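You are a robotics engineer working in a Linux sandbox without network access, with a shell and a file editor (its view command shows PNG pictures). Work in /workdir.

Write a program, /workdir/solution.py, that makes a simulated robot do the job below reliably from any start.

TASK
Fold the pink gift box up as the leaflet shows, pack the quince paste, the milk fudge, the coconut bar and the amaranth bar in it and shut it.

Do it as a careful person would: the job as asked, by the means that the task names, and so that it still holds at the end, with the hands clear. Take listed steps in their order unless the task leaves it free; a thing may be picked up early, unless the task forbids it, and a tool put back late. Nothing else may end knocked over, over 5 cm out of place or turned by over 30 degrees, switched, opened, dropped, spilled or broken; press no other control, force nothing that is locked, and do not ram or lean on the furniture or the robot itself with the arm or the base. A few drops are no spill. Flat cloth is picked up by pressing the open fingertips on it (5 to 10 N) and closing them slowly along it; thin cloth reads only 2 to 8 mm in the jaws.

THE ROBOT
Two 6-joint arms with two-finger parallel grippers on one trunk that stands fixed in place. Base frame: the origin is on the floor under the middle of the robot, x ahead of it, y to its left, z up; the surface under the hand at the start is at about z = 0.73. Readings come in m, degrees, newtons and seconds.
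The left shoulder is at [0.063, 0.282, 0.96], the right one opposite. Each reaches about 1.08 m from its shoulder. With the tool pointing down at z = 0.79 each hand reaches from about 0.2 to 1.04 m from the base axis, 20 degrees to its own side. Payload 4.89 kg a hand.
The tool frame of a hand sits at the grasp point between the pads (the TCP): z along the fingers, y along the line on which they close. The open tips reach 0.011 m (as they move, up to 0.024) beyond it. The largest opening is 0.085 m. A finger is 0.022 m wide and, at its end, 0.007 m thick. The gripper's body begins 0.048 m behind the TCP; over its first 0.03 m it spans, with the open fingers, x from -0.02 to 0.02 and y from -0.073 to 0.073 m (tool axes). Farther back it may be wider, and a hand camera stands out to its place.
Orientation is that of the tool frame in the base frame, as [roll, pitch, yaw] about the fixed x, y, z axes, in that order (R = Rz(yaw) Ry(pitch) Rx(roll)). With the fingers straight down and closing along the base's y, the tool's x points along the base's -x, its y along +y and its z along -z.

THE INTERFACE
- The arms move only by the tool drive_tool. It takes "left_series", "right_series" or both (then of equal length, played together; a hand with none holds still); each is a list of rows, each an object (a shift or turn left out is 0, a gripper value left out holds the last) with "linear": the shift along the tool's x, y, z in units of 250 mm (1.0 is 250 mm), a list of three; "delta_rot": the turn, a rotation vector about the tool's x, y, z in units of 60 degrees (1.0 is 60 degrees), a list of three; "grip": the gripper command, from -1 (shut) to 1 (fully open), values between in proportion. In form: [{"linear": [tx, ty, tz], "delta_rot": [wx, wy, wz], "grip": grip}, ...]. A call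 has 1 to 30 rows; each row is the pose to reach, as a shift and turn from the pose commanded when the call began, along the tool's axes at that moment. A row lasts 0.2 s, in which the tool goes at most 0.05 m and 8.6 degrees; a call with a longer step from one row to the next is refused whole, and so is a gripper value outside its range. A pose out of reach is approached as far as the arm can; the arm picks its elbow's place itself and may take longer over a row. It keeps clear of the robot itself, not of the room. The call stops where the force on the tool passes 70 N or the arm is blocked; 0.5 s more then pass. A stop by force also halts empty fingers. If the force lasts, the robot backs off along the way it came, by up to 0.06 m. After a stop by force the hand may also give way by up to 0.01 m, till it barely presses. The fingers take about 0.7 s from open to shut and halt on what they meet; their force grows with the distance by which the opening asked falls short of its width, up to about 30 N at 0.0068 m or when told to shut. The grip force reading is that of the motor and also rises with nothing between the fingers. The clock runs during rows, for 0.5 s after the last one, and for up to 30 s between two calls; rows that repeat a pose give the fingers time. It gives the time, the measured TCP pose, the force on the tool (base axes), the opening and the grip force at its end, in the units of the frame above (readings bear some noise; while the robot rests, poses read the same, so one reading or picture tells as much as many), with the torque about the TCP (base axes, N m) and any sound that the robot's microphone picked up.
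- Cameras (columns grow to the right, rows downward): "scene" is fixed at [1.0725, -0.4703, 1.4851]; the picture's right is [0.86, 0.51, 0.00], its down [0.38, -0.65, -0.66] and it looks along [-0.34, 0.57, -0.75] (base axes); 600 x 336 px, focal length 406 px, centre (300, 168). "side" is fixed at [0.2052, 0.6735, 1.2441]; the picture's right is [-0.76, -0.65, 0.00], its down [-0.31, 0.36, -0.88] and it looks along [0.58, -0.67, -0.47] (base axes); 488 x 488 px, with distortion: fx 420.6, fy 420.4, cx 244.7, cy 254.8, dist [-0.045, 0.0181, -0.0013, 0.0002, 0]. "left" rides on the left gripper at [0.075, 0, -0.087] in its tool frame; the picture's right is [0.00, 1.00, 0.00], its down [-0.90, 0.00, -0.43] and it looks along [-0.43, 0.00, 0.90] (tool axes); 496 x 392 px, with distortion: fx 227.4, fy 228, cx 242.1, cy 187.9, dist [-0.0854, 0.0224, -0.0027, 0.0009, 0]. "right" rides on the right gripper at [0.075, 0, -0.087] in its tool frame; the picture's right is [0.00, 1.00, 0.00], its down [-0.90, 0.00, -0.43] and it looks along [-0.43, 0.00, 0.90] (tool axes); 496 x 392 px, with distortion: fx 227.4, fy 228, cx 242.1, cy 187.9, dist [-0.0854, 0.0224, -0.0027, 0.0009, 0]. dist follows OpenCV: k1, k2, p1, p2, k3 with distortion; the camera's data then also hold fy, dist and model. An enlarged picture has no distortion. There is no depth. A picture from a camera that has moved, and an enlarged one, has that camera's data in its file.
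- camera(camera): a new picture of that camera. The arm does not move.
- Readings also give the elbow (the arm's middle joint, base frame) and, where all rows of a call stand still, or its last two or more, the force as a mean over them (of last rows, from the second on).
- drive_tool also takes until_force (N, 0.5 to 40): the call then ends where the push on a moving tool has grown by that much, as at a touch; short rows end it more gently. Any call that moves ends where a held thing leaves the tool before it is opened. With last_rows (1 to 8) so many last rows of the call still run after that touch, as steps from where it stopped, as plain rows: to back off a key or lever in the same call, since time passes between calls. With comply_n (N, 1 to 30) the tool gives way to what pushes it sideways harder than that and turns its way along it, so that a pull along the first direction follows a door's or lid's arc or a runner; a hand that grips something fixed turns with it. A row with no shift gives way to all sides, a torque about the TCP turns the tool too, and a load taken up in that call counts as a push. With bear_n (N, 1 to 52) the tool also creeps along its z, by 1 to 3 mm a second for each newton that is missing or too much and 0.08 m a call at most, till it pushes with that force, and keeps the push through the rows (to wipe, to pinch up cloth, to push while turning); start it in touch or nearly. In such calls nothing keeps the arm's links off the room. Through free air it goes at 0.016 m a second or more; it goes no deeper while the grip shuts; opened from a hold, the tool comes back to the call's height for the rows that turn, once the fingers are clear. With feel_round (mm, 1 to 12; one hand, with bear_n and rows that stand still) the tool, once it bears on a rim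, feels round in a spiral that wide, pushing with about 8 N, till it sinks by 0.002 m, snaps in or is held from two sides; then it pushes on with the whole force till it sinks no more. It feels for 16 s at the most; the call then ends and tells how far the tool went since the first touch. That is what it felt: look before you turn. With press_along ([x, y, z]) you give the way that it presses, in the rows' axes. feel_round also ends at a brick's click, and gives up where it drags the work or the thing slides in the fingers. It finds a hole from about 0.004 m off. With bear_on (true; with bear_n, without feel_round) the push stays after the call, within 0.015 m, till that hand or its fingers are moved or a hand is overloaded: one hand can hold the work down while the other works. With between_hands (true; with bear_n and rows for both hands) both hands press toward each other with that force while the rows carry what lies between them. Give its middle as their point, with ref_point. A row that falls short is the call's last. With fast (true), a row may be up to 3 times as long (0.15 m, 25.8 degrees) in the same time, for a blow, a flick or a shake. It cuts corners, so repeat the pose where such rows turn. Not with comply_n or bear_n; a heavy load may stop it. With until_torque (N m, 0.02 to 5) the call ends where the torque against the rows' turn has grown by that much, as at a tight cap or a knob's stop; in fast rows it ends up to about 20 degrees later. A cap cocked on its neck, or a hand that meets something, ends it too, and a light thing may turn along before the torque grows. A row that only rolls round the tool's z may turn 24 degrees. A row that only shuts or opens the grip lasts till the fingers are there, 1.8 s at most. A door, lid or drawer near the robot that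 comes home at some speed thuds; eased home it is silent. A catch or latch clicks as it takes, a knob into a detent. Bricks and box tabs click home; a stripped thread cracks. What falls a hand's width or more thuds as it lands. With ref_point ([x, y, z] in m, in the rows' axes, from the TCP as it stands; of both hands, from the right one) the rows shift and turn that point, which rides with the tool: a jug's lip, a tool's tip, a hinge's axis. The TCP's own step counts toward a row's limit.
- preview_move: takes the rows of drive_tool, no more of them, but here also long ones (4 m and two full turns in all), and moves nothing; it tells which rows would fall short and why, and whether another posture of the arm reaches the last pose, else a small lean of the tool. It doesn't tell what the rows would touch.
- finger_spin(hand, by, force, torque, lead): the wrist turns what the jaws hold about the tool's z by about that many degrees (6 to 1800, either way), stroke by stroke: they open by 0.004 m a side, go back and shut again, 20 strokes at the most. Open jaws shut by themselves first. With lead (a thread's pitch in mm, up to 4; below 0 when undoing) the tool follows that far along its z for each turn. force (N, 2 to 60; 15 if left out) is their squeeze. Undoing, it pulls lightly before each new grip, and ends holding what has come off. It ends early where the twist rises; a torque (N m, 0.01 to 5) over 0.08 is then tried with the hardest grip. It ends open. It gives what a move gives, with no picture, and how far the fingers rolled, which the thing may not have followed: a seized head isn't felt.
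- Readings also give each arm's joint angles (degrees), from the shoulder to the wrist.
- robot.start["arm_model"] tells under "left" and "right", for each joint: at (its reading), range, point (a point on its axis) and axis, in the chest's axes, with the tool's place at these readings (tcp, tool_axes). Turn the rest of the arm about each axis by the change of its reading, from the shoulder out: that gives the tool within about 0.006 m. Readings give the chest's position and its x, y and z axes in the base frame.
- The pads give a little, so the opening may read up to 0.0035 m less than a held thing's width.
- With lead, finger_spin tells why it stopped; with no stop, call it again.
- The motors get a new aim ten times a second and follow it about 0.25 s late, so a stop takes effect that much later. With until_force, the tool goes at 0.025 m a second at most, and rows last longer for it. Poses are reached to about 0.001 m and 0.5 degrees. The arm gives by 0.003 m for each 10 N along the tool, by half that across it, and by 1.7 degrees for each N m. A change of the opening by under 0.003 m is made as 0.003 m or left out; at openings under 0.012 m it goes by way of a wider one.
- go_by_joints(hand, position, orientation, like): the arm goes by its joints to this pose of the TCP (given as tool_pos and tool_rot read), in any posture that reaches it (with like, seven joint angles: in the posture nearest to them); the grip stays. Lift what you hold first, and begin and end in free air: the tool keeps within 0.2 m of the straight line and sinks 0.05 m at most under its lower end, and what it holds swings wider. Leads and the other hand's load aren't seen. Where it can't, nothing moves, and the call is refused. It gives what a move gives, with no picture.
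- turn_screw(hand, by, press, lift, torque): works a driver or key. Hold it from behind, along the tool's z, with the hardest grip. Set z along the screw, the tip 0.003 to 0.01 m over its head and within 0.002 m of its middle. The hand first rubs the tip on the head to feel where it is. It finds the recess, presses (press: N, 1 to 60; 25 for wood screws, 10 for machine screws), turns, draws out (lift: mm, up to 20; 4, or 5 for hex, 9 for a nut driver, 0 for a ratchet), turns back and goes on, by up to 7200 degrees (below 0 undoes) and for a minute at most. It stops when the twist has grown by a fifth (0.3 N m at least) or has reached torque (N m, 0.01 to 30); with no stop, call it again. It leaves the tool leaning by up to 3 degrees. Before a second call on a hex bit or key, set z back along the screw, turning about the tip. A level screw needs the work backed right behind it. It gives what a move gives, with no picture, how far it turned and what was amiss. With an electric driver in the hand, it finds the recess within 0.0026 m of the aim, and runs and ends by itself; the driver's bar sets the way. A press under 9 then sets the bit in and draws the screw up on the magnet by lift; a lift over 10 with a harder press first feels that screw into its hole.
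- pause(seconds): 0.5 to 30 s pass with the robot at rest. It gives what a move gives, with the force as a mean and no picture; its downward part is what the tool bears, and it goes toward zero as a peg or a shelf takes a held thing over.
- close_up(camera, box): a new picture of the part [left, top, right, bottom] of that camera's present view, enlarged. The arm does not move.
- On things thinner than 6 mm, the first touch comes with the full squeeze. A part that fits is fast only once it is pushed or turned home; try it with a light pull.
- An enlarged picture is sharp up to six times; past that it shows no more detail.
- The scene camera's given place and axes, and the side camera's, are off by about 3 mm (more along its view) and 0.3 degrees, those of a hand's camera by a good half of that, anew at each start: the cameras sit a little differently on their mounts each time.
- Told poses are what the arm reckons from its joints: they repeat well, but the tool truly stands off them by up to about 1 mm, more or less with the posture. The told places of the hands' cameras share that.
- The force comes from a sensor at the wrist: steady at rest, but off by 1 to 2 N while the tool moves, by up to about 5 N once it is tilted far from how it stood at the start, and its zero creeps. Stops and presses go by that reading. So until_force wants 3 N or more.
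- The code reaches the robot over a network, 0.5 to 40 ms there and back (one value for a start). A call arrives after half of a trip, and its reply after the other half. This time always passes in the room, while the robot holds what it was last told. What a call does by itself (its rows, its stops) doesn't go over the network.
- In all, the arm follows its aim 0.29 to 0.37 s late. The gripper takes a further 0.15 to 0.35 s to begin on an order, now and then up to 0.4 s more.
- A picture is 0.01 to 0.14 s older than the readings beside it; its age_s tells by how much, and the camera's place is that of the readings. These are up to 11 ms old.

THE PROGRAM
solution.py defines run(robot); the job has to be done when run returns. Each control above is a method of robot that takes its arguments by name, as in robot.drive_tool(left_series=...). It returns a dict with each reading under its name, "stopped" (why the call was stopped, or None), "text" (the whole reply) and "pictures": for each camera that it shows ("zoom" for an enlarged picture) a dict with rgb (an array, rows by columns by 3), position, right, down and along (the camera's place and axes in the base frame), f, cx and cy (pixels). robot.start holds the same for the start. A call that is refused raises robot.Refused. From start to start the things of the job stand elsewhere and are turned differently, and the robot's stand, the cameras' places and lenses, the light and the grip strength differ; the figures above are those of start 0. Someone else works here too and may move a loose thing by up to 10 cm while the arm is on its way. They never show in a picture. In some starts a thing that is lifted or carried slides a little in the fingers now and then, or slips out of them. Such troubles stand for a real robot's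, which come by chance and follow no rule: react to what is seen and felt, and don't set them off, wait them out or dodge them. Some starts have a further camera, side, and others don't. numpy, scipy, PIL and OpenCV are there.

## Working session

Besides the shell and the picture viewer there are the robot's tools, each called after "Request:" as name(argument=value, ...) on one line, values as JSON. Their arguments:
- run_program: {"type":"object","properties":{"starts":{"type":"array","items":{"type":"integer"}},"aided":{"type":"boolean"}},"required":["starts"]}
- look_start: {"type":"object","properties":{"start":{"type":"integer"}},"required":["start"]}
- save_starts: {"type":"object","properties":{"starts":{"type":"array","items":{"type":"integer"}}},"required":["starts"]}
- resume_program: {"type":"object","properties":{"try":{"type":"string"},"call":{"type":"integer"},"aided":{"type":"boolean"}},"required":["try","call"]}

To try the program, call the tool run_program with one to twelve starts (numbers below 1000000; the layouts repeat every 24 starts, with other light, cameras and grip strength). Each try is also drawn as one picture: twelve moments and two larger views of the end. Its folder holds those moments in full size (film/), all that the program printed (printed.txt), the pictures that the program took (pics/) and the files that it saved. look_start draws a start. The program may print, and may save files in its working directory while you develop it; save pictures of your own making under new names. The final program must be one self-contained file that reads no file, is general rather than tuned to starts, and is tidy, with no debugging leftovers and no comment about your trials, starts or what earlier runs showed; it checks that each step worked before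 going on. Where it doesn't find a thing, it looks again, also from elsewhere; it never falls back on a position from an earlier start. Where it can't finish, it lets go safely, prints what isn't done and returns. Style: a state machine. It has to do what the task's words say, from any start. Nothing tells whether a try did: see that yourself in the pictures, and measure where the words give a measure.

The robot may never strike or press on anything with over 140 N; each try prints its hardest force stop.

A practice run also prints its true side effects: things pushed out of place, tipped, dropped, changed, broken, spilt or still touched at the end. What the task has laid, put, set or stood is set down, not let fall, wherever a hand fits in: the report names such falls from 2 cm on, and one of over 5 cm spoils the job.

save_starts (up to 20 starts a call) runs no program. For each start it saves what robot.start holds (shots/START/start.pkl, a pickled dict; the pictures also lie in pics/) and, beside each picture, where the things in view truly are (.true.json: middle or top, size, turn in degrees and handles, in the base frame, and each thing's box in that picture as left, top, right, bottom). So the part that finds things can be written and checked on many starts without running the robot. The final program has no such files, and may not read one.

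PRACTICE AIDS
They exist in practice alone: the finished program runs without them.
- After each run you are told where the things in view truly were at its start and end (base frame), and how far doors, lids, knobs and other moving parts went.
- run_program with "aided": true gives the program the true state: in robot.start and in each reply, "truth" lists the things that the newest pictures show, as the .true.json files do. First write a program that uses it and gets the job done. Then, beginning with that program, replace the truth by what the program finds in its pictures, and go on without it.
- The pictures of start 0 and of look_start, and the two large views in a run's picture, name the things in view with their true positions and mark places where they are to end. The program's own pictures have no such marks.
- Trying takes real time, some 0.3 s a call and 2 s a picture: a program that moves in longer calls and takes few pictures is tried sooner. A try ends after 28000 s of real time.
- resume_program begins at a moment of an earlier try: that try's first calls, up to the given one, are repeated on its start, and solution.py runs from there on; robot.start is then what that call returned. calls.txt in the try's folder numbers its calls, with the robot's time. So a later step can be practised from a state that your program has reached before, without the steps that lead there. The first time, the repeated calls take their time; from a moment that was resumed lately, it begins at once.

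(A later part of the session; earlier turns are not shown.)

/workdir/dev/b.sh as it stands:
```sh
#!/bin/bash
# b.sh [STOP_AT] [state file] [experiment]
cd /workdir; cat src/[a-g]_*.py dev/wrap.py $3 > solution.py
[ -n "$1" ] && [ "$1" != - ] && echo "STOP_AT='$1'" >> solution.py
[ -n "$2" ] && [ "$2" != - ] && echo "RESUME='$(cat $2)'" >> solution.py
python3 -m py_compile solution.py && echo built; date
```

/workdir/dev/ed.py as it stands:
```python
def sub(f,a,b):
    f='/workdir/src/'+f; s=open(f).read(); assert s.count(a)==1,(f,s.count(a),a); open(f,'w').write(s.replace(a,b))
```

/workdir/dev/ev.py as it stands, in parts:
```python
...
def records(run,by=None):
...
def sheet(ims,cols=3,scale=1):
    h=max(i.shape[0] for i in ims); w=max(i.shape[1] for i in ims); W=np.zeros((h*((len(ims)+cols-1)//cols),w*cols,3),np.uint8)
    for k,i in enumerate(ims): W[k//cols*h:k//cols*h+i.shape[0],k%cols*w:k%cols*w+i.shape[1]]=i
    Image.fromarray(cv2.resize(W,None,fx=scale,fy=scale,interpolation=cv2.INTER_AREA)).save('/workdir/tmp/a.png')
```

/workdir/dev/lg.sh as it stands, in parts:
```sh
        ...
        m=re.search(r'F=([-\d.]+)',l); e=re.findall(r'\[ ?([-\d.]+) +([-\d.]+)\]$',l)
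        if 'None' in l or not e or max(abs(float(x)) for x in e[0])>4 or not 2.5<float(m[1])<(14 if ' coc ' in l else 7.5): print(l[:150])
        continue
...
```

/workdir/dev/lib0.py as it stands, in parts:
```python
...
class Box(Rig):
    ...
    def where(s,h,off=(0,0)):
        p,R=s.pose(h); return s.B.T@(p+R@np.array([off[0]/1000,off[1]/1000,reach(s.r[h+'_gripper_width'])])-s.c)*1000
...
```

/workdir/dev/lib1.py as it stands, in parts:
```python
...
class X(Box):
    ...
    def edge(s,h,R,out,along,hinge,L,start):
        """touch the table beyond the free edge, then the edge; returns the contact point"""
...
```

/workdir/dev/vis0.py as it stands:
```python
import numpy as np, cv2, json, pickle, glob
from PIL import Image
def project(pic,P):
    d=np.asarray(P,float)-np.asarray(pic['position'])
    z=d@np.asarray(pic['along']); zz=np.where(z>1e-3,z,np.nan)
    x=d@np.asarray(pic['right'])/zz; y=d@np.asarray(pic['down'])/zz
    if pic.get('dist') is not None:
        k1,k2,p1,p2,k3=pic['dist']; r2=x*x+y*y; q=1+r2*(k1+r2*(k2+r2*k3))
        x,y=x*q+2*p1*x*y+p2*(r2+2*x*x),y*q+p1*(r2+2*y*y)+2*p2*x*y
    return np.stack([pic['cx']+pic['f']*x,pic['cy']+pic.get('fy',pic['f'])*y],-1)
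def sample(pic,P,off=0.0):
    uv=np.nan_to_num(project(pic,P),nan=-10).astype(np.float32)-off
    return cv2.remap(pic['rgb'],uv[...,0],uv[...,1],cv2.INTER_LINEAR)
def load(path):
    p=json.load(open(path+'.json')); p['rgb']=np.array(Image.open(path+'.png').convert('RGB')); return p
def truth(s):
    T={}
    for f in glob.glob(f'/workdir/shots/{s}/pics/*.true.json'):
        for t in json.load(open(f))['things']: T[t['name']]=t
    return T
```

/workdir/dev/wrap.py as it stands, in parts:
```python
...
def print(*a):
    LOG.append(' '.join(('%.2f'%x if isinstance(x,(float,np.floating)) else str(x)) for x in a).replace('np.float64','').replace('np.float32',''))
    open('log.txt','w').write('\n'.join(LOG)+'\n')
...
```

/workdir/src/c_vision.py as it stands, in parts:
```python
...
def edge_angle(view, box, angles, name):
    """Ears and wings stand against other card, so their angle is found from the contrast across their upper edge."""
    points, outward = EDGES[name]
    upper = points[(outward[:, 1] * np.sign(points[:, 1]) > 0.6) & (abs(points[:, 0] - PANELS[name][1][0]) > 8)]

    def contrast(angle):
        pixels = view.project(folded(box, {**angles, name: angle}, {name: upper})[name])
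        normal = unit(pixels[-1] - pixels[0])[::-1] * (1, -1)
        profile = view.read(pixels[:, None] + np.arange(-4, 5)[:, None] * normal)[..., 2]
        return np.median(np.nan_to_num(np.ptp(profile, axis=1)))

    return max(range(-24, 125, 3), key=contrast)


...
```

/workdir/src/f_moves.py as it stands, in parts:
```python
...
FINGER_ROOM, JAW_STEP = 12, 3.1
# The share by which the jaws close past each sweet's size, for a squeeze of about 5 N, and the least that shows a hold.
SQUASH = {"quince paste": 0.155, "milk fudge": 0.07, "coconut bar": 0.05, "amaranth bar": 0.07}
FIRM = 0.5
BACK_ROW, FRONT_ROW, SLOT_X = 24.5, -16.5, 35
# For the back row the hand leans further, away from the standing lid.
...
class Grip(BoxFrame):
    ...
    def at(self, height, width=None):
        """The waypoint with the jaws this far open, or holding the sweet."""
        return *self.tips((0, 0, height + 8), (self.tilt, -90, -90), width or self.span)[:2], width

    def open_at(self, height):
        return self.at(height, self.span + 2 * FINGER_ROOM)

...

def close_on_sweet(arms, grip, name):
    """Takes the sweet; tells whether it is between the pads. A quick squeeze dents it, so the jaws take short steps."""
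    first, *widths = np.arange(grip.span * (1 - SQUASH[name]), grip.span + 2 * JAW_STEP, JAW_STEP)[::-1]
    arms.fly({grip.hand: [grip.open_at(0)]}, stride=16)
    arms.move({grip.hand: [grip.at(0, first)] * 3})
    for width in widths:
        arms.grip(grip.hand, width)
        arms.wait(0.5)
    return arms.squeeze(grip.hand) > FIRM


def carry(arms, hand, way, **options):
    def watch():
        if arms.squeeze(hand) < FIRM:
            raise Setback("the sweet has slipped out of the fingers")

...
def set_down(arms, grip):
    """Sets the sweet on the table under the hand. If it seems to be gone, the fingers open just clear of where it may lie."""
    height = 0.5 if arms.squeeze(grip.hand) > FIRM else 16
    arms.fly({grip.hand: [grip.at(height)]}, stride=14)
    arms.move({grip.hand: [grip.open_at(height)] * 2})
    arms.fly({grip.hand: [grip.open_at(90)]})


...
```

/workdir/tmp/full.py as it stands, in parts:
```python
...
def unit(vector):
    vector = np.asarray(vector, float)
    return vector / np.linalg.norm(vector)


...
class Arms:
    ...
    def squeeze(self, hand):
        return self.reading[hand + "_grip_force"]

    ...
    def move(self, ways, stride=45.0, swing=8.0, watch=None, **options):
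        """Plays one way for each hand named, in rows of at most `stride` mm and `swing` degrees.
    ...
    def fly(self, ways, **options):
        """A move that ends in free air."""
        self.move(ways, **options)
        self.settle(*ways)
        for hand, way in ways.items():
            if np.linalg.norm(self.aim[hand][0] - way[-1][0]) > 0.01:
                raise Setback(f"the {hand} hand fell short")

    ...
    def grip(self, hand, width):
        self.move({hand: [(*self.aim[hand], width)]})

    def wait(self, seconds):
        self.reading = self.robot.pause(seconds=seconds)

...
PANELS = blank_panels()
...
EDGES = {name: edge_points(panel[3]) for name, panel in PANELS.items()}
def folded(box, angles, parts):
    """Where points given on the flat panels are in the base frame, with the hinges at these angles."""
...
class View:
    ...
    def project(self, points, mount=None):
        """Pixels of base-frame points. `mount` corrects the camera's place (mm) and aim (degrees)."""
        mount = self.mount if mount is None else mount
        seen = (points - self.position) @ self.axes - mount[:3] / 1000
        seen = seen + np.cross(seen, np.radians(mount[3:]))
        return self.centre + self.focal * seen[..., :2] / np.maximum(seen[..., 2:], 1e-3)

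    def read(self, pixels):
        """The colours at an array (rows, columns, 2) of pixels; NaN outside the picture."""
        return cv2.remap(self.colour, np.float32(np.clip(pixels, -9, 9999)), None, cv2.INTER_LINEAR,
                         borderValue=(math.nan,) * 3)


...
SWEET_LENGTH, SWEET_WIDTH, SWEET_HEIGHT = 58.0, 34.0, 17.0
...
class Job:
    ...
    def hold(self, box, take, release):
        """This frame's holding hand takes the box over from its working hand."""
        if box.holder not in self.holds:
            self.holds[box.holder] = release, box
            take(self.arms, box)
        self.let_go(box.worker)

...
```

```bash
cd /workdir; python3 - <<'E'
import sys; sys.path.insert(0,'dev')
from ed import sub
f='f_moves.py'
sub(f,'''# The share by which the jaws close past each sweet's size, for a squeeze of about 5 N, and the least that shows a hold.
SQUASH = {"quince paste": 0.155, "milk fudge": 0.07, "coconut bar": 0.05, "amaranth bar": 0.07}
FIRM = 0.5
''','''# How far (mm) the jaws close past each sweet's length or width: a steady hold that leaves no dent.
SQUASH = {name: dict(zip((SWEET_LENGTH, SWEET_WIDTH), depths)) for name, depths in (
    ("quince paste", (4.8, 3.6)), ("milk fudge", (5.3, 4.4)), ("coconut bar", (2.9, 2.6)), ("amaranth bar", (5.5, 4.5)))}
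LEAST_SQUEEZE = 0.4
''')
sub(f,'''def close_on_sweet(arms, grip, name):
    """Takes the sweet; tells whether it is between the pads. A quick squeeze dents it, so the jaws take short steps."""
    first, *widths = np.arange(grip.span * (1 - SQUASH[name]), grip.span + 2 * JAW_STEP, JAW_STEP)[::-1]
    arms.fly({grip.hand: [grip.open_at(0)]}, stride=16)
    arms.move({grip.hand: [grip.at(0, first)] * 3})
    for width in widths:
        arms.grip(grip.hand, width)
        arms.wait(0.5)
    return arms.squeeze(grip.hand) > FIRM


def carry(arms, hand, way, **options):
    def watch():
        if arms.squeeze(hand) < FIRM:
''','''def holding(arms, hand):
    """Whether something is between the pads. The motor's reading is noisy, so a low one is taken again."""
    if arms.squeeze(hand) < LEAST_SQUEEZE:
        arms.wait(0.5)
    return arms.squeeze(hand) >= LEAST_SQUEEZE


def close_on_sweet(arms, grip, name):
    """Takes the sweet, keeping still until the jaws have settled; tells whether it is held."""
    arms.fly({grip.hand: [grip.open_at(0)]}, stride=16)
    arms.move({grip.hand: [grip.at(0, grip.span + 5)] * 2})
    for further in (0, JAW_STEP):
        arms.move({grip.hand: [grip.at(0, grip.span - SQUASH[name][grip.span] - further)] + [grip.at(0)] * 9})
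        arms.wait(0.5)
        if holding(arms, grip.hand):
            return True
    return False


def carry(arms, hand, way, **options):
    def watch():
        if not holding(arms, hand):
''')
sub(f,"height = 0.5 if arms.squeeze(grip.hand) > FIRM else 16","height = 0.5 if holding(arms, grip.hand) else 16")
E
grep -n FIRM src/*.py; cat dev/vt.py; cat > dev/t68.py <<'E'
exec(open('/workdir/dev/ev.py').read())
ims=[]
for run in ('048_start3','052_start16','052_start18','052_start7'):
    for r in records('/workdir/runs/'+run,'ears/examine')[1:2]:
        im=np.ascontiguousarray(np.uint8(r['pic']['rgb'])); name=r['hand']+' front ear'
        pts,out=EDGES[name]; upper=pts[(out[:,1]*np.sign(pts[:,1])>0.6)&(abs(pts[:,0]-PANELS[name][1][0])>8)]
        for a in (-6,45,92):
            for p in r['view'].project(folded(r['b'],{**r['angles'],name:a},{name:upper})[name]): cv2.circle(im,tuple(np.int32(p)),1,(0,255,0),-1)
        ims.append(im)
sheet(ims,2,1)
E
python3 dev/t68.py
```

```text
import sys,time; sys.path.insert(0,'/workdir/dev')
from vis0 import sample,load,truth,pickle,json,glob,Image
import os
for f in sorted(glob.glob('/workdir/src/[a-d]_*.py')): exec(compile(open(f).read(),f,'exec'))
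np.set_printoptions(precision=2,suppress=True,linewidth=200)
def overlay(pic,view,box,ang,marks=None,k=2):
    im=cv2.resize(pic['rgb'],None,fx=k,fy=k,interpolation=cv2.INTER_CUBIC)
    for o in folded(box,ang,OUTLINES).values(): cv2.polylines(im,[np.int32(((view.project(o)+.5)*k-.5)*16)],True,(0,255,255),1,cv2.LINE_AA,4)
    if marks:
        for p in marks[2][marks[1]]: cv2.circle(im,tuple(np.int32(((p+.5)*k-.5)*16)),24,(255,255,0),-1,cv2.LINE_AA,4)
    return im
```

View /workdir/tmp/a.png

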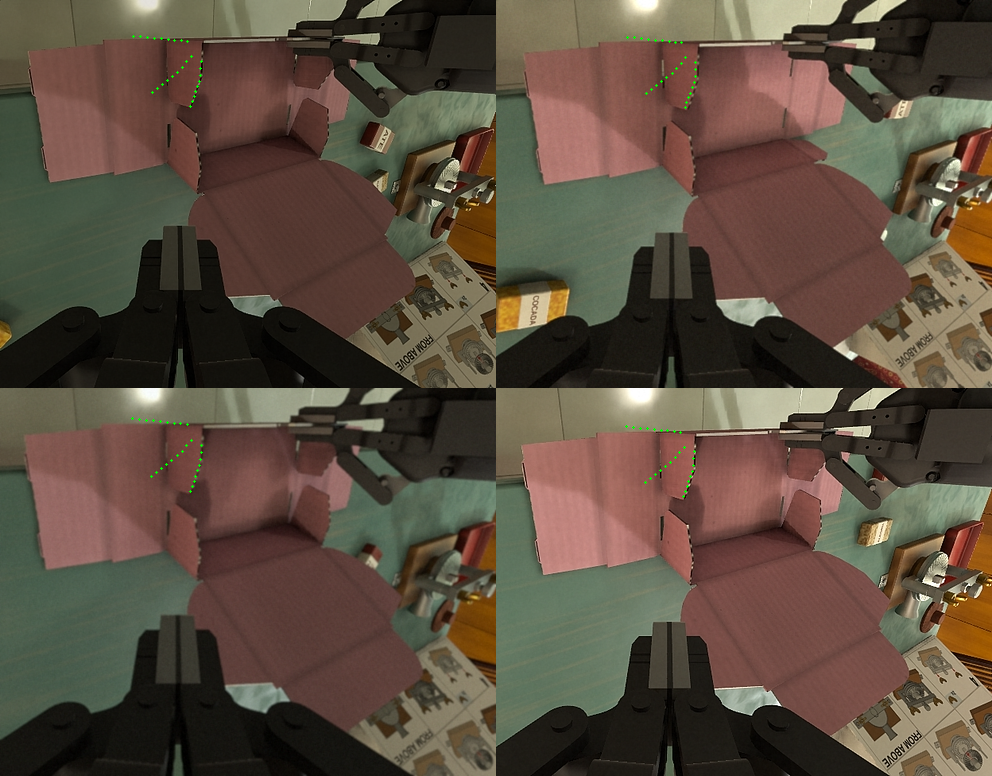

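```bash
cd /workdir; cat > dev/t68.py <<'E'
exec(open('/workdir/dev/ev.py').read())
import collections
def prof(view, box, angles, name):
    points, outward = EDGES[name]
    upper = points[(outward[:, 1] * np.sign(points[:, 1]) > 0.6) & (abs(points[:, 0] - PANELS[name][1][0]) > 8)]
    def contrast(angle):
        pixels = view.project(folded(box, {**angles, name: angle}, {name: upper})[name])
        normal = unit(pixels[-1] - pixels[0])[::-1] * (1, -1)
        profile = view.read(pixels[:, None] + np.arange(-4, 5)[:, None] * normal)[..., 2]
        return np.median(np.nan_to_num(np.ptp(profile, axis=1)))
    return np.array([contrast(a) for a in A])
A=np.arange(-24,125,3); R=collections.defaultdict(list)
for run in sorted(glob.glob('/workdir/runs/04[89]_*')+glob.glob('/workdir/runs/052_*')):
    if not os.path.exists(run+'/looks.json'): continue
    for r in records(run,'examine'):
        by=r['by'][0].split('/')[-4:]; st=[b for b in by if b in('ears','wings','front_wall','side_walls')]
        if not st: continue
        for part in {'ears':('front ear','back ear','wing'),'wings':('wing',),'front_wall':('front ear','back ear'),'side_walls':('wing',)}[st[0]]:
            name=r['hand']+' '+part; t=r['tang'].get(name,0)
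            if name not in r['seen'] and (st[0]=='wings' or st[0]=='ears' and part!='wing'): t=88
            ang=dict(r['angles']); ang.setdefault('front wall',90); ang.update({k:v for k,v in r['tang'].items() if k in('back wall','lid')})
            c=prof(r['view'],r['b'],ang,name); hi=A>=30; k=np.where(hi,c,0).argmax()
            R[part,st[0],t>45].append((round(t),int(A[k]),round(float(c[k]),2),round(float(c[k]/np.median(c[hi])),1),int(A[c.argmax()])))
for k,v in sorted(R.items()): print(k,len(v),sorted(v,key=lambda x:x[2]*(1 if k[2] else -1))[:10])
E
python3 dev/t68.py
```

```text
('back ear', 'ears', True) 49 [(88, 90, 0.56, 4.6, 90), (88, 90, 0.56, 4.6, 90), (90, 90, 0.57, 5.1, 90), (88, 87, 0.59, 5.0, 87), (88, 90, 0.6, 5.0, 90), (89, 90, 0.6, 6.2, 90), (88, 87, 0.61, 4.7, 87), (88, 87, 0.61, 4.7, 87), (89, 90, 0.62, 6.3, 90), (88, 84, 0.63, 5.8, 84)]
('back ear', 'front_wall', False) 21 [(0, 123, 0.23, 2.3, -15), (0, 114, 0.23, 2.2, -12), (0, 123, 0.23, 2.4, -18), (0, 42, 0.23, 3.5, -12), (0, 123, 0.23, 2.4, -12), (0, 117, 0.23, 2.1, -18), (0, 39, 0.21, 2.3, -12), (0, 39, 0.21, 2.2, -9), (0, 39, 0.21, 2.5, -15), (0, 114, 0.21, 2.2, -15)]
('front ear', 'ears', True) 49 [(92, 93, 0.32, 5.0, 93), (92, 96, 0.32, 5.8, 96), (94, 102, 0.34, 5.9, 102), (93, 99, 0.35, 5.3, 99), (92, 93, 0.36, 5.4, 93), (92, 96, 0.37, 5.7, 96), (94, 93, 0.37, 6.1, 93), (93, 99, 0.38, 5.3, 99), (94, 93, 0.38, 5.3, 93), (93, 99, 0.38, 6.1, 99)]
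('front ear', 'front_wall', False) 21 [(0, 87, 0.13, 2.1, -21), (0, 90, 0.13, 2.2, -3), (0, 87, 0.12, 2.0, -21), (0, 90, 0.11, 1.9, -3), (0, 84, 0.1, 1.9, -3), (0, 96, 0.09, 1.8, -15), (0, 87, 0.08, 1.8, -15), (0, 87, 0.08, 1.9, -12), (0, 87, 0.08, 1.8, -18), (0, 30, 0.07, 2.8, -9)]
('wing', 'ears', False) 49 [(0, 51, 0.13, 3.1, -6), (0, 54, 0.13, 2.9, 12), (0, 48, 0.13, 4.2, -3), (0, 51, 0.13, 3.2, 0), (0, 51, 0.12, 3.7, 3), (0, 48, 0.12, 2.4, 9), (0, 51, 0.12, 3.0, 9), (0, 51, 0.12, 3.5, 0), (0, 51, 0.12, 3.5, -3), (0, 48, 0.11, 3.7, 9)]
('wing', 'side_walls', False) 60 [(0, 33, 0.14, 2.6, 3), (0, 39, 0.13, 2.4, 6), (0, 36, 0.13, 2.7, 3), (0, 33, 0.12, 4.5, 0), (0, 33, 0.12, 4.1, 3), (0, 42, 0.12, 1.8, 0), (0, 39, 0.12, 2.9, -3), (0, 36, 0.11, 3.7, 3), (0, 45, 0.11, 4.0, 6), (0, 36, 0.11, 4.1, 6)]
('wing', 'wings', True) 36 [(82, 90, 0.67, 13.1, 90), (83, 90, 0.7, 18.4, 90), (82, 90, 0.71, 16.0, 90), (82, 90, 0.72, 20.5, 90), (82, 87, 0.72, 23.5, 87), (84, 87, 0.72, 13.3, 87), (85, 96, 0.74, 12.3, 96), (83, 87, 0.76, 19.8, 87), (84, 93, 0.77, 12.6, 93), (83, 87, 0.78, 10.2, 87)]
```

```bash
cd /workdir; python3 - <<'E'
import sys; sys.path.insert(0,'dev')
from ed import sub
sub('c_vision.py','''    """Ears and wings stand against other card, so their angle is found from the contrast across their upper edge."""
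''','''    """A turned ear or wing stands against other card, so its angle is found from the contrast across its upper edge.

    Where no such edge stands out, it has not been turned."""
''')
sub('c_vision.py','''    return max(range(-24, 125, 3), key=contrast)
''','''    contrasts = {angle: contrast(angle) for angle in range(30, 125, 3)}
    best = max(contrasts, key=contrasts.get)
    return best if contrasts[best] > 0.11 + 2 * np.median(list(contrasts.values())) else 0
''')
E
sed -i "s/not 2.5<float(m\[1\])<(14 if ' coc ' in l else 7.5)/not (1.2 if ' qui ' in l else 5.5)<float(m[1])<(5 if ' qui ' in l else 14)/" dev/lg.sh; dev/b.sh
```

```text
built
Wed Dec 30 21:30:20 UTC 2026
```

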